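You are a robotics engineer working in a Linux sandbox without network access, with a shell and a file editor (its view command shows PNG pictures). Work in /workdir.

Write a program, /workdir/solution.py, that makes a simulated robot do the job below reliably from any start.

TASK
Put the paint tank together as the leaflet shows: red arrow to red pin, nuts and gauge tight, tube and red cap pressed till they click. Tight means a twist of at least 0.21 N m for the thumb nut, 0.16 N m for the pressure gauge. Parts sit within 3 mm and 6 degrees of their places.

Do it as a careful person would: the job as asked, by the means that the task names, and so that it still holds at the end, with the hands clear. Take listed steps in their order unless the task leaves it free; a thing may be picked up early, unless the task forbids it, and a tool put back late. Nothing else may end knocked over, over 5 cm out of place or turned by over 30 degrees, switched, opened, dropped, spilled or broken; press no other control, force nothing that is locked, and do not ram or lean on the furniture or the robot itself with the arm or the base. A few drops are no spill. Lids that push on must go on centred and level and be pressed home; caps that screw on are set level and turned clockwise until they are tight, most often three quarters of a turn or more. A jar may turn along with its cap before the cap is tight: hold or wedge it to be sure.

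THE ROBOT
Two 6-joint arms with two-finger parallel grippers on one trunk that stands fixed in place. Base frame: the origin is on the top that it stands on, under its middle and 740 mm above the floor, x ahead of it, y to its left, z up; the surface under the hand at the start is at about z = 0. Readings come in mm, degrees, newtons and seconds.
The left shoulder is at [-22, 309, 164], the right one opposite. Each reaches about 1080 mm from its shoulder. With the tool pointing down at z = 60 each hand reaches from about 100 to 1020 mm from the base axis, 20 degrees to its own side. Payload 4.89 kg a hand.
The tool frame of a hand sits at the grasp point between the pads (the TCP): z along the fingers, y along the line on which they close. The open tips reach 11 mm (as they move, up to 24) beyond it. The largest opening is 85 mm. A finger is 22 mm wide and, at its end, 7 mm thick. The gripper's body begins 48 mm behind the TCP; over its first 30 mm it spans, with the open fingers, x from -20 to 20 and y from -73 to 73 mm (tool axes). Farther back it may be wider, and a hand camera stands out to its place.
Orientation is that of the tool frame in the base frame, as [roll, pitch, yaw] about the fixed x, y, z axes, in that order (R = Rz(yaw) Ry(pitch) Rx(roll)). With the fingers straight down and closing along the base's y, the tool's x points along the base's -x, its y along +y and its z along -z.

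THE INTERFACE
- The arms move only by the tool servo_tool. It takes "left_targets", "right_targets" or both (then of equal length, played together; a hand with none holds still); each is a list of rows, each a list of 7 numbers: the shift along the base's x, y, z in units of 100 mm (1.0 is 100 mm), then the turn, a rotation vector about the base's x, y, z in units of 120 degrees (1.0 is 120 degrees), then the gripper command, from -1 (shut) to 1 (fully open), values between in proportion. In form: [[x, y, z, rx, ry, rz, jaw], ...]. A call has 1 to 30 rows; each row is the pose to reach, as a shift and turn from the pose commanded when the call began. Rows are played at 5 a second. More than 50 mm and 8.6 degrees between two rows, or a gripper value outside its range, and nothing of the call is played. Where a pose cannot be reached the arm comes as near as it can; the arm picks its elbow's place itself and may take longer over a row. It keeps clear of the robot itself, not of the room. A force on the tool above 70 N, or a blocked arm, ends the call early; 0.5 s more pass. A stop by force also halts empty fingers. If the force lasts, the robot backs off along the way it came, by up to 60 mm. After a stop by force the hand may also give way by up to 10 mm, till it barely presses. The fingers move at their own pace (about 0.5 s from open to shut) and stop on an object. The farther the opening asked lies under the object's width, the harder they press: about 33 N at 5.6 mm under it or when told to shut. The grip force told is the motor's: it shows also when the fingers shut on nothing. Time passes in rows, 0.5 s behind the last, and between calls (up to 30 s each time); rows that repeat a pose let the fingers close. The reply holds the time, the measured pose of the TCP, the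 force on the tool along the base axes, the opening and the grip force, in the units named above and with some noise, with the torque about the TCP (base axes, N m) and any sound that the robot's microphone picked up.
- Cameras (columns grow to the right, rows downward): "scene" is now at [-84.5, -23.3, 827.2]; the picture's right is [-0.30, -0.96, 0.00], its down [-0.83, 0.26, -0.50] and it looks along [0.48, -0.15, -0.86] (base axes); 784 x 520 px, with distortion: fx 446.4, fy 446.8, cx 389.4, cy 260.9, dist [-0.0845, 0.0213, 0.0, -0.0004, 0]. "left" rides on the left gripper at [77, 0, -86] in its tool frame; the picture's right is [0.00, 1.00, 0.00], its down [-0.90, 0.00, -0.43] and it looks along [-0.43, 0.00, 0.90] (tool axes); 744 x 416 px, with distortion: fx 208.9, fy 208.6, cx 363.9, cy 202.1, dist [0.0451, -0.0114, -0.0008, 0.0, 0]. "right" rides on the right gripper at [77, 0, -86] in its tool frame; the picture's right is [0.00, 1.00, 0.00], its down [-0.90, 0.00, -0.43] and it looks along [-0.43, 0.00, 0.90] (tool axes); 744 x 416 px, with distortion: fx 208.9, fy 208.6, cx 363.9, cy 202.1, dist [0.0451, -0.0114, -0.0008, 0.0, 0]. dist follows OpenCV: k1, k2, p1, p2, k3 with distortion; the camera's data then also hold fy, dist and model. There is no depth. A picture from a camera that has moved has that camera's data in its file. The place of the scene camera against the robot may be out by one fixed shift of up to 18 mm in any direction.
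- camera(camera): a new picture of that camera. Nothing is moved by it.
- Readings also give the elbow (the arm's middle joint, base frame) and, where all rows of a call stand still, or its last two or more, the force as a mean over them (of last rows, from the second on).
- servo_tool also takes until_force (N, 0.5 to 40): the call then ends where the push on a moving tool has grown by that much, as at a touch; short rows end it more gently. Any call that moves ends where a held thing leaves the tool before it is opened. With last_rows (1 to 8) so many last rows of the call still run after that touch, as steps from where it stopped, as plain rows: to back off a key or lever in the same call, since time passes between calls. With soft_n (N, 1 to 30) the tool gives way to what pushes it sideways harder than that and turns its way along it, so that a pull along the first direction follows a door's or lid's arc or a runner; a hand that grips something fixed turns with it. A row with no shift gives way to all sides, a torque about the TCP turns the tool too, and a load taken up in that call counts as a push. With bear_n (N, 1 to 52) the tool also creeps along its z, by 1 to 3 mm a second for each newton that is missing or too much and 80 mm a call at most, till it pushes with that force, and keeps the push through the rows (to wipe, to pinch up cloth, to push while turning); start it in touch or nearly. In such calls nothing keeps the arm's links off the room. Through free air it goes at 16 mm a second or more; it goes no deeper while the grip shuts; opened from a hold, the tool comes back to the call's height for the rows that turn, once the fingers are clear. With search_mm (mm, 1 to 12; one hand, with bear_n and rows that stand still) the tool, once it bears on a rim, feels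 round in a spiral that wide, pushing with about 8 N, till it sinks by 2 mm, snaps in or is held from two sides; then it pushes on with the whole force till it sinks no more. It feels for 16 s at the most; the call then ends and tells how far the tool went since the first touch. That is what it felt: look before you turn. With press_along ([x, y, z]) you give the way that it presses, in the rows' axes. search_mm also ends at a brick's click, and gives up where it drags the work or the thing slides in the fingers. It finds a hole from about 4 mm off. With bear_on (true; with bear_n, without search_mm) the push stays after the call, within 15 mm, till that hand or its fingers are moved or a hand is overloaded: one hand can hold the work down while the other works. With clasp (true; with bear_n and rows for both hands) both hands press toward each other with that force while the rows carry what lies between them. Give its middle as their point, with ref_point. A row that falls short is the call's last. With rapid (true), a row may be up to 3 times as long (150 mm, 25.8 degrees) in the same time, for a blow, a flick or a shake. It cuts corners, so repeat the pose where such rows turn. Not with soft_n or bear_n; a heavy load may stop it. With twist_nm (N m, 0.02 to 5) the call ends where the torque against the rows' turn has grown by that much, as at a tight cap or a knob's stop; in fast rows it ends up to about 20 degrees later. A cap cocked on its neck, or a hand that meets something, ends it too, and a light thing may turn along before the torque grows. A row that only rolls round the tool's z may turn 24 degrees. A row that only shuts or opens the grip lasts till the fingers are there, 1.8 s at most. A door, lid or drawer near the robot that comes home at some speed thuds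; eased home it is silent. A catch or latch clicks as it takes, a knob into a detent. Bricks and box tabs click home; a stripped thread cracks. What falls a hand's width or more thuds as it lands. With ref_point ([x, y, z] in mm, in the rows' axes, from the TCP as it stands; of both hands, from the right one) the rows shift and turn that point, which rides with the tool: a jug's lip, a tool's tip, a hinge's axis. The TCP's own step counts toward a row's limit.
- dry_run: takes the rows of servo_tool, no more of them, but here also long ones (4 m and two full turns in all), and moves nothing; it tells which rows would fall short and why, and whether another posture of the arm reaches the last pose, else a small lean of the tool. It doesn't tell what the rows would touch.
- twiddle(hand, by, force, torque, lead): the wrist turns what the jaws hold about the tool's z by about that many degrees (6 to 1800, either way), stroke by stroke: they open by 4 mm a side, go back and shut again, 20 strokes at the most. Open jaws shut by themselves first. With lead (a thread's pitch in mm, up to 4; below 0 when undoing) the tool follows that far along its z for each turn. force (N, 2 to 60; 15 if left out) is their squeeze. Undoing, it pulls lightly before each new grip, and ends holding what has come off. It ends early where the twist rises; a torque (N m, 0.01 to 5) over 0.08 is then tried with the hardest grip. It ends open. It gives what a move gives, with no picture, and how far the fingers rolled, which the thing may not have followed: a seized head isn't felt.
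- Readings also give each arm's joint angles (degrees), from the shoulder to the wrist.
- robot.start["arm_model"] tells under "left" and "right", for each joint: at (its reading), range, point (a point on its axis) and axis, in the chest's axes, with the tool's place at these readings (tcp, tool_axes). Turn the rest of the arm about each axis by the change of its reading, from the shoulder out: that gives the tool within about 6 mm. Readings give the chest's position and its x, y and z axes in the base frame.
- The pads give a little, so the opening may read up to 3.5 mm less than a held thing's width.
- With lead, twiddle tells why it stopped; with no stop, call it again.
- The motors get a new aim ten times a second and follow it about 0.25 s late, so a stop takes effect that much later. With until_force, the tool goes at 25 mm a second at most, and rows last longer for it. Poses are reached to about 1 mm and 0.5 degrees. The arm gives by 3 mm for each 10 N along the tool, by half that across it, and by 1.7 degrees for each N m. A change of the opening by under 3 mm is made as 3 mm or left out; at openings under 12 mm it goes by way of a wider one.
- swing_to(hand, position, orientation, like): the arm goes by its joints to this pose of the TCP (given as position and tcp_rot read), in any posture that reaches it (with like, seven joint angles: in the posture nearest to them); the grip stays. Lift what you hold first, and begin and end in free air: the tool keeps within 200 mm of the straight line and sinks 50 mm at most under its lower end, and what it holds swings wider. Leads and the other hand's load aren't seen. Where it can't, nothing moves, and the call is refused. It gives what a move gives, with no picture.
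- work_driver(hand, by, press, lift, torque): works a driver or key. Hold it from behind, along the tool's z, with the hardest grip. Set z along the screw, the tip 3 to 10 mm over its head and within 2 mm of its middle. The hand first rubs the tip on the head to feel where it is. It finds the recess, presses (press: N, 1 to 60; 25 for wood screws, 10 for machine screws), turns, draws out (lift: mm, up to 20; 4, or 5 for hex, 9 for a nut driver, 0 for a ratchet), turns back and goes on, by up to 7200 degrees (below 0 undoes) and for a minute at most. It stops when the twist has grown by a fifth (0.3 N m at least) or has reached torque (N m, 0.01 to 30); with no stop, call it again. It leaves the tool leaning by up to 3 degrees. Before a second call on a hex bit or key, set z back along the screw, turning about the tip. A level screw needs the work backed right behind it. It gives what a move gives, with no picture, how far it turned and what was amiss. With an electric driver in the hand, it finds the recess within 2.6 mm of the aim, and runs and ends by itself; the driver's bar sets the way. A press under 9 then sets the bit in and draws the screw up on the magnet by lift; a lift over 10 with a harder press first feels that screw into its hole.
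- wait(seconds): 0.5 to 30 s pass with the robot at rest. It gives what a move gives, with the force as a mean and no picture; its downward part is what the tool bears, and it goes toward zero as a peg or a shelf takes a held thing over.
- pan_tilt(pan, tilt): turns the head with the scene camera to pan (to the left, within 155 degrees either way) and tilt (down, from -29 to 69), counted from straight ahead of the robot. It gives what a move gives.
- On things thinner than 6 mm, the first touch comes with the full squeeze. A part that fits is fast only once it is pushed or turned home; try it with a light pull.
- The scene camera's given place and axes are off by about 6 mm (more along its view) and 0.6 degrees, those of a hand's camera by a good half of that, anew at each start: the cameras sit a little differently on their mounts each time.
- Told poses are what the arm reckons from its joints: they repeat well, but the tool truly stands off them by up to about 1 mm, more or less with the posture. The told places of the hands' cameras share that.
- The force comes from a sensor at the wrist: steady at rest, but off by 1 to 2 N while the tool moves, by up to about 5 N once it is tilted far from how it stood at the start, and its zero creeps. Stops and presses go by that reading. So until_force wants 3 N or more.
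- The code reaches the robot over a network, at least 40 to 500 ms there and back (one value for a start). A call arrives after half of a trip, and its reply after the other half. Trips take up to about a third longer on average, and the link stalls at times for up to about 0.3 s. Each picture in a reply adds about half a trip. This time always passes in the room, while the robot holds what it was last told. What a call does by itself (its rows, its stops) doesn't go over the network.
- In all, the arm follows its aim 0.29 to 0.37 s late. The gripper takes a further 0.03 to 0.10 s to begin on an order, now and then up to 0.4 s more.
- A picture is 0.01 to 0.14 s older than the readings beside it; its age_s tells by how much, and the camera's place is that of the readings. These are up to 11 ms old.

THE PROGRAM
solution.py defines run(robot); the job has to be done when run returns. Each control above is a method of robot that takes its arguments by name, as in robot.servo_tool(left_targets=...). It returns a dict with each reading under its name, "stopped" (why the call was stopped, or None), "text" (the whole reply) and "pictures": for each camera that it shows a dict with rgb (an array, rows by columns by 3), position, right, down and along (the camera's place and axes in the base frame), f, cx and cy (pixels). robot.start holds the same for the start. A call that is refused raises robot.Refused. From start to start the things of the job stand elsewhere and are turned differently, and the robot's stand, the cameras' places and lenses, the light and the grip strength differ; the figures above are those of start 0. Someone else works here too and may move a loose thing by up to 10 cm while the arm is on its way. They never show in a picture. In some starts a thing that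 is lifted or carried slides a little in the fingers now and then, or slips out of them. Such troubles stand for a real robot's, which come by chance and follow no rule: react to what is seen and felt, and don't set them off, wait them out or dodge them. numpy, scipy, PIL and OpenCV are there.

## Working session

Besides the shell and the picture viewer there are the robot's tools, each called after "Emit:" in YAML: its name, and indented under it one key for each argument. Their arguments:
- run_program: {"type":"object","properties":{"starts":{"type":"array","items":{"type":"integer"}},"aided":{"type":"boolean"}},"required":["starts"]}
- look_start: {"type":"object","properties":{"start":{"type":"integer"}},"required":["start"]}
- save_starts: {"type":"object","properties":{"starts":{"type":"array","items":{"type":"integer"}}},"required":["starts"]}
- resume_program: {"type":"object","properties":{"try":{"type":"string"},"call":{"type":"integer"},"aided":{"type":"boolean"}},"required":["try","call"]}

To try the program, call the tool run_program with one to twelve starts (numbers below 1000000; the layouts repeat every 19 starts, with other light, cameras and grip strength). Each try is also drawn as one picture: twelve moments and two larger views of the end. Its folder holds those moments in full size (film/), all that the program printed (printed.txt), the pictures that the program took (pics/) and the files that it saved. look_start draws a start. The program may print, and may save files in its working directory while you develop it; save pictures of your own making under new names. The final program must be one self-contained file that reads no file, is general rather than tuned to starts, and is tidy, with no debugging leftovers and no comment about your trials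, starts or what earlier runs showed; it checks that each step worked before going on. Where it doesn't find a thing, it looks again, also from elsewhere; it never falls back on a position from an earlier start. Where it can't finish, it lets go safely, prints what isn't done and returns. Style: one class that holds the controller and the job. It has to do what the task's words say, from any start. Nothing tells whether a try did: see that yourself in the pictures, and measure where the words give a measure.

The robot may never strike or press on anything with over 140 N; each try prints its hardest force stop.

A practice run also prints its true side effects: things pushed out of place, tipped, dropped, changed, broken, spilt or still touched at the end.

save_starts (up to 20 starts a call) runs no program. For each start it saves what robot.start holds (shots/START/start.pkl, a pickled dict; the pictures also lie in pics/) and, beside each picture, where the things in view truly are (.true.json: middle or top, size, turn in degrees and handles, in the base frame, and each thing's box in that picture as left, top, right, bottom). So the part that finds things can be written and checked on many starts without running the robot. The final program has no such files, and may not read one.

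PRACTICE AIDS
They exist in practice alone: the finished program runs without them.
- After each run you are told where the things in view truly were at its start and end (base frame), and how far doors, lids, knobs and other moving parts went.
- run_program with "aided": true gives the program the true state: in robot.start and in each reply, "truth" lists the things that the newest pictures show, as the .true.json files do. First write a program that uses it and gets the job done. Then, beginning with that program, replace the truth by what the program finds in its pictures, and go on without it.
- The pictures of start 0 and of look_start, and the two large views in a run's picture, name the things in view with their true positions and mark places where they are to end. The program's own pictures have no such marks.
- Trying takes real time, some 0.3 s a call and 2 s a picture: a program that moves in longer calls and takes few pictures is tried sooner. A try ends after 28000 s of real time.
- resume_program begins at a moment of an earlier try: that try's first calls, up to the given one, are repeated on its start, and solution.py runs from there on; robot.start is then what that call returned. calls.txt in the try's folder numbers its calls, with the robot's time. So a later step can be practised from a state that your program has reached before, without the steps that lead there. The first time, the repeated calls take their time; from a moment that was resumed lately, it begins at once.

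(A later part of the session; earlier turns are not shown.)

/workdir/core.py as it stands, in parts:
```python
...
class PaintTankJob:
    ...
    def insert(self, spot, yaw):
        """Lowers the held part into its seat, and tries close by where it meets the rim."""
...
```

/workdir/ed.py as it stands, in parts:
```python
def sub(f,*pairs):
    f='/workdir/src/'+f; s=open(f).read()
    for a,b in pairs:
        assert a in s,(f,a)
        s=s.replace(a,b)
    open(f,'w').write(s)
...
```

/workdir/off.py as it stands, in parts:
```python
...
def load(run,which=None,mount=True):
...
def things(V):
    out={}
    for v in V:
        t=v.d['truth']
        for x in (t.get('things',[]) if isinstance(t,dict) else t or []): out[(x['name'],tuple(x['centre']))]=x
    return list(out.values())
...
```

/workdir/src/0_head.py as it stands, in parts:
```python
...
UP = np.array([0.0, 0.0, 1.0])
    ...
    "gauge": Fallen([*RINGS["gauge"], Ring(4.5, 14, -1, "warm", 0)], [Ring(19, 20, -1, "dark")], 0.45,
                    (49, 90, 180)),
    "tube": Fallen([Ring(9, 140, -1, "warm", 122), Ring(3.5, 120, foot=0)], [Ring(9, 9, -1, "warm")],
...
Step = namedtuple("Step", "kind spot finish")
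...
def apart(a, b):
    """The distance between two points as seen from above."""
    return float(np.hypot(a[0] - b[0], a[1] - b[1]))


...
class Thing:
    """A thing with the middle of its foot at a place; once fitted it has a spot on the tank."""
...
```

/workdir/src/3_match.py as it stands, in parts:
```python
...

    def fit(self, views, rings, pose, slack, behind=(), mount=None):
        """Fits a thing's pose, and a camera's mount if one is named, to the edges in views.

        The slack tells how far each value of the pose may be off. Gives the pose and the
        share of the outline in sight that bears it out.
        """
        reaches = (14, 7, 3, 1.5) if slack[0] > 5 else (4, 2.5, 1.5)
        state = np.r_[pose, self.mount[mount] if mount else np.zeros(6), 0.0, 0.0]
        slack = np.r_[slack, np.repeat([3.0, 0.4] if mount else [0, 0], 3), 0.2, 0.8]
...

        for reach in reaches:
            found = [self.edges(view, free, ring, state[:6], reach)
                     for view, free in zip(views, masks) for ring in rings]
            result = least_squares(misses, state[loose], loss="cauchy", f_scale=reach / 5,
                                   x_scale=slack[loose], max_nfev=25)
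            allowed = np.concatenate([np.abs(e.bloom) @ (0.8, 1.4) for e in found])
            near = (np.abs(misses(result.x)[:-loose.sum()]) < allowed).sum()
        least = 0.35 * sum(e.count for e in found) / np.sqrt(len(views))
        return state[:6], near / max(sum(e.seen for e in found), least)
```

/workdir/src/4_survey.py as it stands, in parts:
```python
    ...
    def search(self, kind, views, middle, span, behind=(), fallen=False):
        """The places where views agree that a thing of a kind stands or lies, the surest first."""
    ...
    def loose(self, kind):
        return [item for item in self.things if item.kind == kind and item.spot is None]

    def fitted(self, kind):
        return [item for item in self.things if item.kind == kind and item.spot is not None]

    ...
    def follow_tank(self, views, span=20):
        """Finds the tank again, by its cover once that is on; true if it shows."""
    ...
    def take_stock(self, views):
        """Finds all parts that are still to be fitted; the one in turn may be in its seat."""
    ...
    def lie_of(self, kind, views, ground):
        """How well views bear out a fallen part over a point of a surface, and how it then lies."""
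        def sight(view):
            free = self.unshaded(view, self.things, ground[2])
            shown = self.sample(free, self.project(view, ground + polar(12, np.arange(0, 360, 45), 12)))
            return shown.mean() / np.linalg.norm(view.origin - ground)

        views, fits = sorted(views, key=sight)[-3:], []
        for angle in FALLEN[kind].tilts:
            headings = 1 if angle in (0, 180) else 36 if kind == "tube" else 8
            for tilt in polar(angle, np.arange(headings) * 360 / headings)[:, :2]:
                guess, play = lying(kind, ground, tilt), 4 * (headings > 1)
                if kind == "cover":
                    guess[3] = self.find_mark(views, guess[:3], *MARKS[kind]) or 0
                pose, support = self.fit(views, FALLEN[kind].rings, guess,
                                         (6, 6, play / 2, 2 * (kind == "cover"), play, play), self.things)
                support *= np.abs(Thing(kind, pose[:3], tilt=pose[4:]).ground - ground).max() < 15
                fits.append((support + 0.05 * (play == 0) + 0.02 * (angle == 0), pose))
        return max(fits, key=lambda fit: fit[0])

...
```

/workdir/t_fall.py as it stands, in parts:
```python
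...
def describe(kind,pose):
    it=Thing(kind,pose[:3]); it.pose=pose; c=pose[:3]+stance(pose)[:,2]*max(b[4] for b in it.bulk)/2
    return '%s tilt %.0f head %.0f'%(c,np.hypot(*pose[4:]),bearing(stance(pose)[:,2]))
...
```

```bash
cd /workdir; python brief.py 031_start44 031_start47 | cut -c1-420; grep -E "DROP|lie |seek|take_stock" -A0 runs/031_start47/log.txt | cut -c1-150 | head -90
```

```text
== 031_start44

liner c28 lean1 w3.9 foot32. z12.2 off [0.8 0.4]
gasket c55 R(5.9 -0.8 2.2) lean-35 w10.8 R(1.5 -0.9 -4.2 0.2 -3.3) foot116.3 z111.8 off [-0.3 0.2]
cover c81 lean-0 w24.0. foot120.2 z119.6 off [-0. -0.1]
nut c107 lean-10 w26.7 DROP <heard: thud c119> SEEK LIE  0.78 [ 258. -304.8 0. ] tilt 0
nut c159 lean-10 w27.9. felt True [ 1.6 -4.5 5.3 1.8] z 134.8 foot134.8 z131.2 off [-0.7 -1.3]
nut c186 lean-10 w26.7 DROP <heard: thud c199> SEEK LIE  0.84 [ 54.2 -165.9 0. ] tilt 0
nut c238 lean-5 w27.6. felt True [ 0.4 -3.4 4.7 1.2] z 135.1 foot135.1 z131.6 off [ 0. -0.8]
nut c265 lean-30 w27.9 DROP SEEK LIE  0.76 [ 119.9 -349.7 13.2] tilt 90
nut c319 !!(the hand has no room at the nut) SEEK LIE  0.73 [ 119.6 -349.9 13.1] tilt 90
nut c361 !!(the hand has no room at the nut) SEEK LIE  0.75 [ 119.7 -349.7 13.2] tilt 90
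nut c402 !!(the hand has no room at the nut) SEEK LIE  0.77 [ 366.3 -519.1 138.7] tilt 90
nut c442 <wrist leant c448> lean20 w27.9. felt True [-0.1 -5.4 3.7 0.2] z 137.2 foot137.2 z131.6 off [-0. -0.6] SEEK LIE  0.75 [ 119.7 -349.8 13.1] tilt 90
nut c508 !!(the hand has no room at the nut) SEEK LIE  0.75 [ 119.9 -349.7 13.2] tilt 89
nut c549 !!(the hand has no room at the nut) SEEK LIE  0.74 [ 119.7 -349.8 12.9] tilt 89
nut c591 !!(the hand has no room at the nut) SEEK LIE  0.73 [ 119.9 -349.8 13.2] tilt 90
nut c631 !!(the hand has no room at the nut) SEEK LIE  0.72 [ 119.7 -349.9 13.3] tilt 90
nut c671 !!(the hand has no room at the nut) SEEK LIE  0.76 [ 119.5 -350. 13. ] tilt 91
nut c713 !!(the hand has no room at the nut) SEEK LIE  0.73 [ 119.8 -349.8 13. ] tilt 90
nut c754 !!(the hand has no room at the nut) SEEK LIE  0.72 [ 119.9 -349.9 13.1] tilt 90
nut c794 !!(the hand has no room at the nut) BACK
== 031_start47

liner c28 R(-1.4 -0.4 0.2) lean-0 w4.3 R(0.8 0.2 -2.9) foot28.7 z12.6 off [0.2 0.2]
gasket c55 lean-0 w11.9 foot117.8 z112.1 off [0.1 0.4]
cover c81 lean-0 w24.1. foot121.1 z119.8 off [-0. -0.]
nut c108 lean-10 w27.7 DROP SEEK LIE  0.73 [ 289. -109.9 125. ] tilt 0
nut c160 lean-10 w26.3. felt True [ 2.1 -1.5 5.8 2.4] z 145.0 foot145. z133.6 off [ 0.1 -1. ]
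nut c187 lean0 w27.7 DROP <heard: thud c199> SEEK LIE  0.74 [ 529.8 -108.6 0. ] tilt 0
nut c239 lean10 w28.1 <heard: thud c251> !!(the nut has left the fingers) SEEK LIE  0.85 [168.7 16.4 0. ] tilt 0
nut c290 lean-0 w27.4. felt True [ 1.2 -7.1 4.3 2.1] z 133.3 foot133.3 z132.6 off [ 1.2 -0.4]
nut c317 lean-20 w28.1 DROP <heard: thud c330> SEEK LIE  0.74 [ 288.7 -109.7 125. ] tilt 0
nut c370 lean0 w28.1. felt True [ 1.5 -1.9 6. 2.4] z 133.5 foot133.5 z132.5 off [ 1.3 -1.1] SEEK LIE  0.75 [ 426.5 -129.8 0. ] tilt 0
nut c437 lean-45 w28.1. felt True [5.2 0.1 7. 2.4] z 137.8 foot137.8 z132.7 off [ 0.7 -0. ]
  tighten
  tighten
  tighten
  tighten
gauge c464 lean-15 w42.1 DROP <heard: thud c476> SEEK LIE  0.26 [314.4 196.4 28.2] tilt 112 SEEK LIE  0.77 [ 410.8 -338.4 -0.2] tilt 0
gauge c555 lean0 w42.1. felt True [ 1.8 -6. 5.4 -1.1] z 142.4 foot142.4 z141.4 off [ 0.2 -0.3]
tube c581 lean20 w18.0 DROP SEEK LIE  0.86 [ 434.8 -332.1 2.5] tilt 87
tube c635 !!(the hand has no room at the tube) SEEK LIE  0.81 [ 434.9 -332.6 4. ] tilt 87
tube c675 !!(the hand has no room at the tube) SEEK LIE  0.84 [ 434.9 -332.6 2.4] tilt 86
tube c716 !!(the hand has no room at the tube) SEEK LIE  0.79 [ 435.3 -333.2 2.5] tilt 86
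tube c757 !!(the hand has no room at the tube) SEEK LIE  0.83 [ 435.1 -333.1 3.2] tilt 87
tube c799 !!(the hand has no room at the tube) SEEK LIE  0.82 [ 436.3 -334.3 2. ] tilt 86
tube c843 !!(the hand has no room at the tube) SEEK LIE  0.84 [ 433.5 -330.6 3. ] tilt 86
tube c886 !!(the hand has no room at the tube) SEEK LIE  0.79 [ 433. -330.1 3.6] tilt 87
tube c929 !!(the hand has no room at the tube) BACK
take_stock [] call 28 t 46
--
DROP nut [ 293.1 -110.9  155.9 -179.9    1.4   -4.7]
--
take_stock [] call 149 t 250
--
seek_fallen ['nut'] call 149 t 250
   lie nut 8 [124.4  -0.7   0. ] 0.51 [122.8  10.    5.9] tilt 55
   lie nut 8 [-14.2  95.9   0. ] 0.17 [-18.8  97.8   0. ] tilt 0
   lie nut 8 [ 685.8 -346.5    0. ] 0.28 [ 686.4 -350.6   16. ] tilt 180
   lie nut 8 [-101.   139.3    0. ] 0.31 [-91.4 144.9   6.2] tilt 40
   lie nut 8 [ 289.8 -110.3  125. ] 0.73 [ 289.1 -109.7  125. ] tilt 0
   lie nut 8 [ 282.6 -101.5  125. ] 0.72 [ 289.1 -110.   125. ] tilt 0
--
   lie nut 3 [ 289.1 -109.7  125. ] 0.73 [ 289.  -109.9  125. ] tilt 0
--
DROP nut [ 508.6 -117.8  258.3 -180.   -14.8  -53.6]
--
take_stock [] call 228 t 412
--
seek_fallen ['nut'] call 228 t 412
   lie nut 8 [ 526.5 -108.3    0. ] 0.78 [ 529.6 -108.4    0. ] tilt 0
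   lie nut 8 [125.5   0.2   0. ] 0.56 [126.7  10.1  13.6] tilt 87
   lie nut 8 [ 685.5 -346.5    0. ] 0.26 [ 675.7 -361.9   18.8] tilt 90
   lie nut 8 [-15.9  98.7   0. ] 0.18 [-19.5  97.7   0. ] tilt 0
   lie nut 8 [ 290.7 -111.   125. ] 0.74 [ 288.8 -109.8  125. ] tilt 0
   lie nut 8 [ 281.6 -105.   125. ] 0.74 [ 288.8 -109.8  125. ] tilt 0
   lie nut 8 [ 279.5 -205.8  125. ] 0.54 [ 274.4 -204.1  138.8] tilt 181
   lie nut 8 [ 276.7 -193.9  125. ] 0.71 [ 274.2 -212.1  133.2] tilt 83
--
   lie nut 3 [ 529.6 -108.4    0. ] 0.74 [ 529.8 -108.6    0. ] tilt 0
--
take_stock [] call 279 t 536
--
seek_fallen ['nut'] call 279 t 536
   lie nut 8 [169.7  15.5   0. ] 0.80 [168.8  16.9   0. ] tilt 0
   lie nut 8 [176.    0.8   0. ] 0.39 [170.1  21.   15.1] tilt 107
   lie nut 8 [-10.2  99.5   0. ] 0.13 [-17.3 100.1   0. ] tilt 0
   lie nut 8 [ 698.2 -347.8    0. ] 0.33 [ 711.2 -352.8   -0.6] tilt 88
   lie nut 8 [ 288.9 -108.1  125. ] 0.74 [ 288.8 -109.1  125. ] tilt 0
   lie nut 8 [ 278.2 -206.4  125. ] 0.65 [ 276.3 -196.7  124.9] tilt 75
   lie nut 8 [ 292.2 -126.6  125. ] 0.48 [ 293.8 -105.9  132.4] tilt 109
   lie nut 8 [262.8 -84.6 125. ] 0.18 [247.2 -80.3 140.5] tilt 123
--
   lie nut 3 [168.8  16.9   0. ] 0.85 [168.7  16.4   0. ] tilt 0
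--
DROP nut [ 484.4 -116.7  230.9 -179.8   73.     1.3]
--
take_stock [] call 359 t 703
--
seek_fallen ['nut'] call 359 t 703
   lie nut 8 [ 426.4 -131.7    0. ] 0.73 [ 426.6 -129.1    0. ] tilt 0
   lie nut 8 [-14.4  97.6   0. ] 0.19 [-19.6 100.1   0. ] tilt 0
   lie nut 8 [ 685.6 -346.2    0. ] 0.27 [ 682.4 -350.5    0. ] tilt 0
   lie nut 8 [-101.2  139.6    0. ] 0.27 [-81.5 137.8  15.5] tilt 37
   lie nut 8 [ 289.6 -110.1  125. ] 0.74 [ 288.8 -109.5  125. ] tilt 0
   lie nut 8 [386.5 -99.8 125. ] 0.57 [385.9 -95.4 141. ] tilt 180
   lie nut 8 [ 280.3 -205.5  125. ] 0.59 [ 274.9 -203.7  125. ] tilt 0
   lie nut 8 [ 282.4 -101.2  125. ] 0.75 [ 288.7 -109.5  125. ] tilt 0
--
   lie nut 3 [ 288.7 -109.5  125. ] 0.74 [ 288.7 -109.7  125. ] tilt 0
--
take_stock [] call 426 t 844
--
seek_fallen ['nut'] call 426 t 844
   lie nut 8 [ 426.7 -134.3    0. ] 0.73 [ 426.7 -129.3    0. ] tilt 0
   lie nut 8 [ 423.2 -150.3    0. ] 0.51 [ 424.5 -128.    17.3] tilt 106
   lie nut 8 [294.4 258.5   0. ] 0.34 [290.7 254.1   0. ] tilt 0
   lie nut 8 [ 423.9 -125.1    0. ] 0.72 [ 426.6 -129.1    0. ] tilt 0
   lie nut 8 [387.  -99.9 125. ] 0.55 [387.3 -92.6 125. ] tilt 0
   lie nut 8 [ 281.1 -206.3  125. ] 0.63 [ 269.7 -207.7  129.2] tilt 41
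   lie nut 8 [ 276.9 -192.3  125. ] 0.66 [ 274.7 -204.9  129.2] tilt 35
--
   lie nut 3 [ 426.7 -129.3    0. ] 0.75 [ 426.5 -129.8    0. ] tilt 0
--
DROP gauge [ 409.4 -339.6  206.7  180.1    0.    -0. ]
--
take_stock [] call 505 t 1008
--
seek_fallen ['gauge'] call 505 t 1008
   lie gauge 8 [451.1 216.6   0. ] 0.35 [452.4 197.7  -1.4] tilt 62
   lie gauge 8 [308.3 216.6   0. ] 0.40 [310.5 193.5   6.4] tilt 65
   lie gauge 8 [-112.4   86.4    0. ] 0.25 [-83.   69.7  29.5] tilt 79
   lie gauge 8 [-94.2 138.2   0. ] 0.26 [-95.7 124.   12. ] tilt 81
   lie gauge 8 [ 383.2 -200.6  125. ] 0.19 [ 385.2 -205.4  154.3] tilt 133
   lie gauge 8 [381.8 -88.6 125. ] 0.22 [ 357.1 -105.4  129.2] tilt 79
--
   lie gauge 3 [311.4 218.9   0. ] 0.26 [314.4 196.4  28.2] tilt 112
--
take_stock [] call 544 t 1106
```

```bash
cd /workdir; cat > t_seek.py <<'E'
from t_fall import *
import re
def events(run):
    L=open(f'runs/{run}/log.txt').read().split('\n'); out=[]
    for i,l in enumerate(L):
        if l.startswith('seek_fallen'):
            tour=[]
            for x in L[i-1::-1]:
                if x.startswith('recover'): break
                if " view " in x and 'look_from' in x: tour.append(int(x.split()[1]))
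            close=[]
            for x in L[i+1:]:
                if not x.startswith(' '): break
                if " view " in x and 'look_from' in x: close.append(int(x.split()[1]))
            out.append((l.split("'")[1],sorted(tour),close))
    return out
def setup(run,kind,tour):
    J,V=load('runs/'+run,tour); J.steps=[Step(*s) for s in J.steps]
    known=[t.place for t in J.loose(kind) if not t.tipped]
    J.follow_tank(V,130); J.take_stock(V)
    for t in J.loose(kind) if kind in('nut','cap') else ():
        if all(apart(t.place,p)>5 for p in known): J.things.remove(t)
    lost=[t for t in things(V) if kind in t['name'] and all(apart(t['centre'],x.place)>6 for x in J.things if x.kind==kind)]
    return J,V,lost
if __name__=='__main__':
  for run in sys.argv[1:]:
    seen=set()
    for kind,tour,close in events(run):
        J,V,lost=setup(run,kind,tour); key=str([(t['centre'],t['tilt']) for t in lost])
        if key in seen: continue
        seen.add(key); print(run,kind,tour[0],close,key)
        for z,span in [(0,420)]+[(125,70)]*len(J.fitted('cover')):
            for g in J.search(kind,V,J.tank.place+z*UP,span,J.things,fallen=True)[:6]:
                s,p=J.lie_of(kind,V,g); print('    ',g.round(),'%.2f'%s,describe(kind,p),'*'*any(apart(Thing(kind,p[:3],tilt=p[4:]).ground,t['centre'])<(70 if kind=='tube' else 14) for t in lost))
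E
cat > /tmp/e.py <<'E'
from ed import *
sub('3_match.py',('def fit(self, views, rings, pose, slack, behind=(), mount=None):','def fit(self, views, rings, pose, slack, behind=(), mount=None, in_sight=0.35):'),
('least = 0.35 * sum(','least = in_sight * sum('))
sub('4_survey.py',('play, play), self.things)','play, play), self.things, in_sight=1.3)'))
sub('0_head.py',('(49, 90, 180)','(0, 49, 90, 180)'))
E
python /tmp/e.py; ./mk.sh /tmp/tail.py; (OMP_NUM_THREADS=1 python t_seek.py 031_start47 > /tmp/a47.txt &  OMP_NUM_THREADS=1 python t_seek.py 031_start44 > /tmp/a44.txt; wait); cat /tmp/a47.txt /tmp/a44.txt | cut -c1-130
```

```text
031_start47 nut 31 [39, 40, 41] [([290.0, -110.0, 134.0], 0)]
     [124.  -1.   0.] 0.20 [122.2  -1.5  12.2] tilt 110 head -79 
     [-14.  96.   0.] 0.17 [-18.8  97.8   8. ] tilt 0 head 0 
     [ 686. -346.    0.] 0.28 [ 686.4 -350.6    8. ] tilt 180 head -90 
     [-101.  139.    0.] 0.31 [-96.5 145.2  12.3] tilt 40 head 176 
     [ 661. -356.    0.] 0.41 [ 658.2 -352.7   17.9] tilt 88 head -102 
     [654. 102.   0.] 0.26 [655.3 107.2   8. ] tilt 0 head 0 
     [ 290. -110.  125.] 0.73 [ 289.1 -109.7  133. ] tilt 0 head 0 *
     [ 283. -101.  125.] 0.72 [ 289.1 -110.   133. ] tilt 0 head 0 *
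031_start47 nut 48 [56, 57, 58] [([530.0, -109.0, 8.0], 0), ([290.0, -110.0, 134.0], 0)]
     [ 527. -108.    0.] 0.78 [ 529.6 -108.4    8. ] tilt 0 head 0 *
     [126.   0.   0.] 0.19 [124.4   2.3   8. ] tilt 0 head 0 
     [ 686. -347.    0.] 0.26 [ 675.7 -353.9   18.7] tilt 90 head 89 
     [-16.  99.   0.] 0.18 [-19.5  97.7   8. ] tilt 0 head 0 
     [-100.  141.    0.] 0.28 [-86.3 137.7  23.4] tilt 45 head 174 
     [ 537. -106.    0.] 0.78 [ 529.6 -108.4    8. ] tilt 0 head 0 *
     [ 291. -111.  125.] 0.74 [ 288.8 -109.8  133. ] tilt 0 head 0 *
     [ 282. -105.  125.] 0.74 [ 288.8 -109.8  133. ] tilt 0 head 0 *
     [ 280. -206.  125.] 0.21 [ 274.6 -205.2  133. ] tilt 0 head 0 
     [ 277. -194.  125.] 0.22 [ 273.  -199.1  133. ] tilt 0 head 0 
031_start47 nut 61 [69, 70, 71] [([290.0, -110.0, 134.0], 0), ([169.0, 16.0, 8.0], 0)]
     [170.  15.   0.] 0.80 [168.8  16.9   8. ] tilt 0 head 0 *
     [176.   1.   0.] 0.39 [170.3  13.3  12.8] tilt 107 head -89 *
     [-10. 100.   0.] 0.13 [-17.3 100.1   8. ] tilt 0 head 0 
     [ 698. -348.    0.] 0.33 [ 711.1 -344.8   -0.3] tilt 88 head 91 
     [ 532. -122.    0.] 0.24 [ 544.2 -124.4    8. ] tilt 180 head -90 
     [658. 100.   0.] 0.27 [653.7  90.8  26.3] tilt 80 head 103 
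     [ 289. -108.  125.] 0.74 [ 288.8 -109.1  133. ] tilt 0 head 0 *
     [ 278. -206.  125.] 0.17 [ 267.6 -207.8  130.1] tilt 109 head 54 
     [ 292. -127.  125.] 0.48 [ 288.6 -111.4  129.8] tilt 109 head -134 *
     [263. -85. 125.] 0.18 [252.3 -84.7 136.2] tilt 123 head -41 
031_start47 nut 78 [86, 87, 88] [([427.0, -130.0, 8.0], 0), ([290.0, -110.0, 134.0], 0)]
     [ 426. -132.    0.] 0.73 [ 426.6 -129.1    8. ] tilt 0 head 0 *
     [-14.  98.   0.] 0.19 [-19.6 100.1   8. ] tilt 0 head 0 
     [ 686. -346.    0.] 0.27 [ 682.4 -350.5    8. ] tilt 0 head 0 
     [-101.  140.    0.] 0.27 [-86.3 137.7  21.9] tilt 37 head -179 
     [ 663. -357.    0.] 0.44 [ 668.5 -355.4    8. ] tilt 0 head 0 
     [ 427. -139.    0.] 0.72 [ 426.7 -129.3    8. ] tilt 0 head 0 *
     [ 290. -110.  125.] 0.74 [ 288.8 -109.5  133. ] tilt 0 head 0 *
     [ 387. -100.  125.] 0.31 [389.5 -98.7 128.1] tilt 70 head -115 
     [ 280. -205.  125.] 0.21 [ 280.5 -202.3  140.7] tilt 85 head -18 
     [ 282. -101.  125.] 0.75 [ 288.7 -109.5  133. ] tilt 0 head 0 *
     [ 278. -194.  125.] 0.20 [ 272.7 -198.6  133. ] tilt 0 head 0 
031_start47 nut 93 [101, 102, 103] [([427.0, -130.0, 8.0], 0)]
     [ 427. -134.    0.] 0.73 [ 426.7 -129.3    8. ] tilt 0 head 0 *
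     [ 423. -150.    0.] 0.50 [ 424.6 -135.7   15.1] tilt 106 head -89 *
     [294. 259.   0.] 0.34 [290.7 254.1   8. ] tilt 0 head 0 
     [ 424. -125.    0.] 0.72 [ 426.6 -129.1    8. ] tilt 0 head 0 *
     [ 687. -346.    0.] 0.21 [ 689.5 -347.4    8. ] tilt 0 head 0 
     [-16.  99.   0.] 0.17 [-21.8 100.3   8.3] tilt 134 head 0 
     [ 387. -100.  125.] 0.31 [ 388.6 -100.6  130.6] tilt 102 head -61 
     [ 281. -206.  125.] 0.23 [ 278.7 -208.   133. ] tilt 180 head -90 
     [ 277. -192.  125.] 0.21 [ 273.  -199.3  133. ] tilt 0 head 0 
031_start47 gauge 110 [118, 119, 120] [([411.0, -338.0, 19.0], 0)]
     [451. 217.   0.] 0.35 [451.1 214.    7.2] tilt 62 head 95 
     [308. 217.   0.] 0.40 [311.1 210.3  14.2] tilt 65 head 88 
     [-112.   86.    0.] 0.29 [-113.8   83.2   18.5] tilt 0 head 0 
     [-94. 138.   0.] 0.26 [-95.5 142.3  14.9] tilt 81 head 89 
     [ 406. -317.    0.] 0.29 [ 419.1 -332.7   11.3] tilt 106 head 134 *
     [ 693. -385.    0.] 0.22 [ 686.3 -368.7   34.7] tilt 79 head -114 
     [ 383. -201.  125.] 0.14 [ 388.  -198.1  143.5] tilt 0 head 0 
     [382. -89. 125.] 0.19 [371.9 -99.3 146.6] tilt 86 head 44 
031_start47 tube 138 [146, 147, 148] [([394.0, -278.0, 7.0], 88)]
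     [ 358. -230.    0.] 0.86 [ 393.2 -275.9    6.5] tilt 88 head 127 *
     [-100.  142.    0.] 0.18 [-144.6  171.6    8.4] tilt 96 head -39 
031_start44 nut 31 [39, 40, 41] [([117.0, -342.0, 13.0], 90), ([258.0, -304.0, 8.0], 0)]
     [ 261. -308.    0.] 0.85 [ 258.1 -304.7    8. ] tilt 0 head 0 *
     [ 120. -340.    0.] 0.79 [ 117.  -342.    12.9] tilt 97 head 116 *
     [ 286. -251.    0.] 0.29 [ 286.5 -250.4   14.5] tilt 92 head -87 
     [ 684. -673.    0.] 0.34 [ 683.7 -675.9    8. ] tilt 180 head -90 
     [ 654. -214.    0.] 0.24 [ 649.2 -226.1   24.2] tilt 139 head -133 
     [ 660. -673.    0.] 0.51 [ 655.3 -665.2   20.8] tilt 121 head 11 
031_start44 nut 48 [56, 57, 58] [([117.0, -342.0, 13.0], 90), ([54.0, -165.0, 8.0], 0)]
     [ 121. -340.    0.] 0.82 [ 117.3 -342.    13.4] tilt 99 head 115 *
     [  59. -166.    0.] 0.43 [  54.3 -165.4    8. ] tilt 0 head 0 *
     [ 684. -674.    0.] 0.37 [ 677.6 -675.4    8. ] tilt 0 head 0 
     [  47. -163.    0.] 0.42 [  54.3 -165.4    8. ] tilt 0 head 0 *
     [ 654. -214.    0.] 0.27 [ 647.8 -225.7   23.2] tilt 82 head -92 
     [ 661. -674.    0.] 0.45 [ 665.  -673.8    8. ] tilt 180 head -90 
031_start44 nut 65 [73, 74, 75] [([117.0, -342.0, 13.0], 90), ([374.0, -517.0, 139.0], 90)]
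     [ 117. -340.    0.] 0.79 [ 117.5 -341.6   13.4] tilt 97 head 118 *
     [ 397. -533.    0.] 0.33 [ 396.9 -532.8   15.6] tilt 131 head 103 
     [ 395. -571.    0.] 0.21 [ 401.5 -575.9    8. ] tilt 0 head 0 
     [ 390. -646.    0.] 0.10 [ 400.3 -644.     8. ] tilt 0 head 0 
     [ 390. -601.    0.] 0.21 [ 386.2 -597.8   31.1] tilt 120 head 101 
     [ 430. -576.    0.] 0.18 [ 426.7 -569.8    8. ] tilt 0 head 0 
     [ 376. -511.  125.] 0.75 [ 374.2 -517.4  138.6] tilt 90 head 12 *
     [ 387. -404.  125.] 0.29 [ 386.  -401.5  136. ] tilt 54 head -51 
031_start44 nut 113 [121, 122, 123] [([117.0, -342.0, 13.0], 90)]
     [ 119. -341.    0.] 0.81 [ 117.3 -341.8   13.3] tilt 90 head 112 *
     [ 691. -674.    0.] 0.36 [ 690.5 -674.4    8. ] tilt 180 head -90 
     [ 662. -213.    0.] 0.26 [ 658.  -225.    29.1] tilt 108 head -77 
     [ 666. -672.    0.] 0.41 [ 665.1 -668.5   15.2] tilt 79 head -115 
     [ 392. -406.  125.] 0.27 [ 393.7 -403.4  133.6] tilt 61 head -59 
```

```bash
cd /workdir && cat tr.py; python - <<'E'
import sys; sys.path.insert(0,'/workdir')
import pickle,glob
for f in sorted(glob.glob('runs/031_start44/views/0[0-3]*.pkl')):
    d=pickle.load(open(f,'rb')); t=d['truth']; t=t.get('things',[]) if isinstance(t,dict) else t or []
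    print(f[-7:-4],d['call'],d['who'][-3:-1],[(x['centre'],x['tilt']) for x in t if 'nut' in x['name'] and x['centre'][0]<200 ])
E
grep -n "leant" runs/031_start44/log.txt | cut -c1-300; grep -n -A25 "call 442" runs/031_start44/log.txt | cut -c1-230 | head -40
```

```text
import sys,pickle,glob
# tr.py run name[,name] from to : truth over time
run,names=sys.argv[1],sys.argv[2].split(','); a,b=(int(x) for x in (sys.argv[3:5] or (0,999)))
prev=None
for i,f in enumerate(sorted(glob.glob(f'runs/{run}/views/[0-9]*.pkl'))):
    if not a<=i<=b: continue
    d=pickle.load(open(f,'rb')); t=d['truth']; t=t.get('things',[]) if isinstance(t,dict) else t or []
    s=[(x['name'][-6:],x['centre'][:2],x['foot_top_z'],x['yaw'],x['tilt']) for x in t if any(n in x['name'] for n in names) and (x['foot_top_z'][1]>100 or 'nut' not in x['name'])]
    if s and s!=prev: print(i,'c%d'%d['call'],d['who'][-2],str(s).replace('.0','').replace("'",''))
    prev=s or prev
000 0 ['attempt_step', 'survey'] []
001 0 ['attempt_step', 'survey'] []
002 0 ['attempt_step', 'survey'] []
003 5 ['looks', 'look_from'] [([176.0, -347.0, 8.0], 0)]
004 8 ['looks', 'look_from'] [([176.0, -347.0, 8.0], 0)]
005 11 ['looks', 'look_from'] [([176.0, -347.0, 8.0], 0)]
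006 14 ['looks', 'look_from'] [([176.0, -347.0, 8.0], 0)]
007 19 ['looks', 'look_from'] [([176.0, -347.0, 8.0], 0)]
008 22 ['looks', 'look_from'] [([176.0, -347.0, 8.0], 0)]
009 25 ['looks', 'look_from'] [([176.0, -347.0, 8.0], 0)]
010 28 ['looks', 'look_from'] [([176.0, -347.0, 8.0], 0)]
011 32 ['install', 'pick'] [([176.0, -347.0, 8.0], 0)]
012 37 ['install', 'pick'] [([176.0, -347.0, 8.0], 0)]
013 40 ['install', 'pick'] [([176.0, -347.0, 8.0], 0)]
014 43 ['bring', 'sight_tank'] [([176.0, -347.0, 8.0], 0)]
015 46 ['install', 'insert'] [([176.0, -347.0, 8.0], 0)]
016 55 ['settle', 'inspect'] [([176.0, -347.0, 8.0], 0)]
017 59 ['install', 'pick'] [([176.0, -347.0, 8.0], 0)]
018 64 ['install', 'pick'] [([176.0, -347.0, 8.0], 0)]
019 67 ['install', 'pick'] [([176.0, -347.0, 8.0], 0)]
020 70 ['bring', 'sight_tank'] [([176.0, -347.0, 8.0], 0)]
021 73 ['install', 'insert'] [([176.0, -347.0, 8.0], 0)]
022 81 ['settle', 'inspect'] [([176.0, -347.0, 8.0], 0)]
023 85 ['install', 'pick'] [([176.0, -347.0, 8.0], 0)]
024 90 ['install', 'pick'] [([176.0, -347.0, 8.0], 0)]
025 93 ['install', 'pick'] [([176.0, -347.0, 8.0], 0)]
026 96 ['bring', 'sight_tank'] [([176.0, -347.0, 8.0], 0)]
027 99 ['install', 'insert'] [([176.0, -347.0, 8.0], 0)]
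028 107 ['settle', 'inspect'] [([176.0, -347.0, 8.0], 0)]
029 111 ['install', 'pick'] [([176.0, -347.0, 8.0], 0)]
030 116 ['install', 'pick'] [([176.0, -347.0, 8.0], 0)]
031 125 ['looks', 'look_from'] [([117.0, -342.0, 13.0], 90), ([176.0, -348.0, 8.0], 0)]
032 128 ['looks', 'look_from'] [([117.0, -342.0, 13.0], 90), ([176.0, -348.0, 8.0], 0)]
033 131 ['looks', 'look_from'] [([117.0, -342.0, 13.0], 90), ([176.0, -348.0, 8.0], 0)]
034 134 ['looks', 'look_from'] [([117.0, -342.0, 13.0], 90), ([176.0, -348.0, 8.0], 0)]
035 139 ['looks', 'look_from'] [([117.0, -342.0, 13.0], 90), ([176.0, -348.0, 8.0], 0)]
036 142 ['looks', 'look_from'] [([117.0, -342.0, 13.0], 90), ([176.0, -348.0, 8.0], 0)]
037 145 ['looks', 'look_from'] [([117.0, -342.0, 13.0], 90), ([176.0, -348.0, 8.0], 0)]
038 148 ['looks', 'look_from'] [([117.0, -342.0, 13.0], 90), ([176.0, -348.0, 8.0], 0)]
039 152 ['looks', 'look_from'] [([117.0, -342.0, 13.0], 90), ([176.0, -348.0, 8.0], 0)]
273:      call 448 servo_tool 937.6 [392.5, -513.6, 145.0] F [-1.6, -0.7, 0.9] w 44.4 ['the right wrist leant on something, up to 14 N']
268:      view 108 call 442 ['looks', 'look_from'] [('b nut', [374.0, -517.0], 122.0, 102.0, 90), (' tank', [328.0, -445.0], 0.0, -90.0, 0)]
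269-   lie nut 3 [ 376.1 -517.   125. ] 0.77 [ 366.3 -519.1  138.7] tilt 90
270:pick ['nut', (79.0, 135.0)] call 442 t 922
271-      view 109 call 446 ['install', 'pick'] [('b nut', [374.0, -517.0], 122.0, 102.0, 90), (' tank', [328.0, -445.0], 0.0, -90.0, 0)]
272-   locate nut True [ 366.3 -519.5  138.7] 90.0
273-      call 448 servo_tool 937.6 [392.5, -513.6, 145.0] F [-1.6, -0.7, 0.9] w 44.4 ['the right wrist leant on something, up to 14 N']
274-      view 110 call 451 ['install', 'pick'] [('b nut', [373.0, -516.0], 122.0, 100.0, 91), (' tank', [330.0, -446.0], 0.0, -91.0, 0)]
275-   regard [ 365.8 -517.3  138.8] -> [-0.9 -0.2 -0.   0.   0.   0. ]
276-   hold lean 20 w 27.9 [-18.5  22.   97.2  51.9 119.1 -11.5]
277-      view 111 call 455 ['bring', 'sight_tank'] [('b nut', [318.0, -437.0], 280.0, 124.0, 1), (' tank', [330.0, -446.0], 0.0, -92.0, 0)]
278-   locate cover True [ 331.2 -446.2  120. ] -181.6
279-insert [(79.0, 135.0)] call 456 t 948
280-      call 458 servo_tool 952.0 [380.7, -500.0, 167.8] F [0.4, 0.3, -2.3] w 27.9 ['stopped in row 5 (right hand): TOUCH']
281-   felt True [-0.1 -5.4  3.7  0.2] z 137.2
282-   foot [ 385.7 -503.5  137.2   52.6   -0.    -0. ] [ 0.4  0.  -1.3]
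283-run_down ['nut'] call 465 t 960
284-inspect ['nut', 27.5, 44] call 465 t 960
285-      view 112 call 468 ['<lambda>', 'inspect'] [('b nut', [385.0, -503.0], 133.0, 124.0, 0), (' tank', [330.0, -446.0], 0.0, -92.0, 0)]
286-   locate cover True [ 331.  -446.2  120. ] -181.6
287-   inspect [ 385.2 -504.2  131.6 -181.6    0.     0. ] off [-0.  -0.6]
288-recover [0.0] call 468 t 962
289-      view 113 call 474 ['looks', 'look_from'] [('b nut', [385.0, -503.0], 133.0, 124.0, 0), ('b nut', [388.0, -392.0], 133.0, 118.0, 0), (' tank', [330.0, -446.0], 0.0, -92.0, 0)]
290-      view 114 call 477 ['looks', 'look_from'] [(' tank', [330.0, -446.0], 0.0, -92.0, 0)]
291-      view 115 call 480 ['looks', 'look_from'] [(' tank', [330.0, -446.0], 0.0, -92.0, 0)]
292-      view 116 call 483 ['looks', 'look_from'] [(' tank', [330.0, -446.0], 0.0, -92.0, 0)]
293-      view 117 call 488 ['looks', 'look_from'] [(' tank', [330.0, -446.0], 0.0, -92.0, 0)]
294-      view 118 call 491 ['looks', 'look_from'] [(' tank', [330.0, -446.0], 0.0, -92.0, 0)]
295-      view 119 call 494 ['looks', 'look_from'] [(' tank', [330.0, -446.0], 0.0, -92.0, 0)]
```

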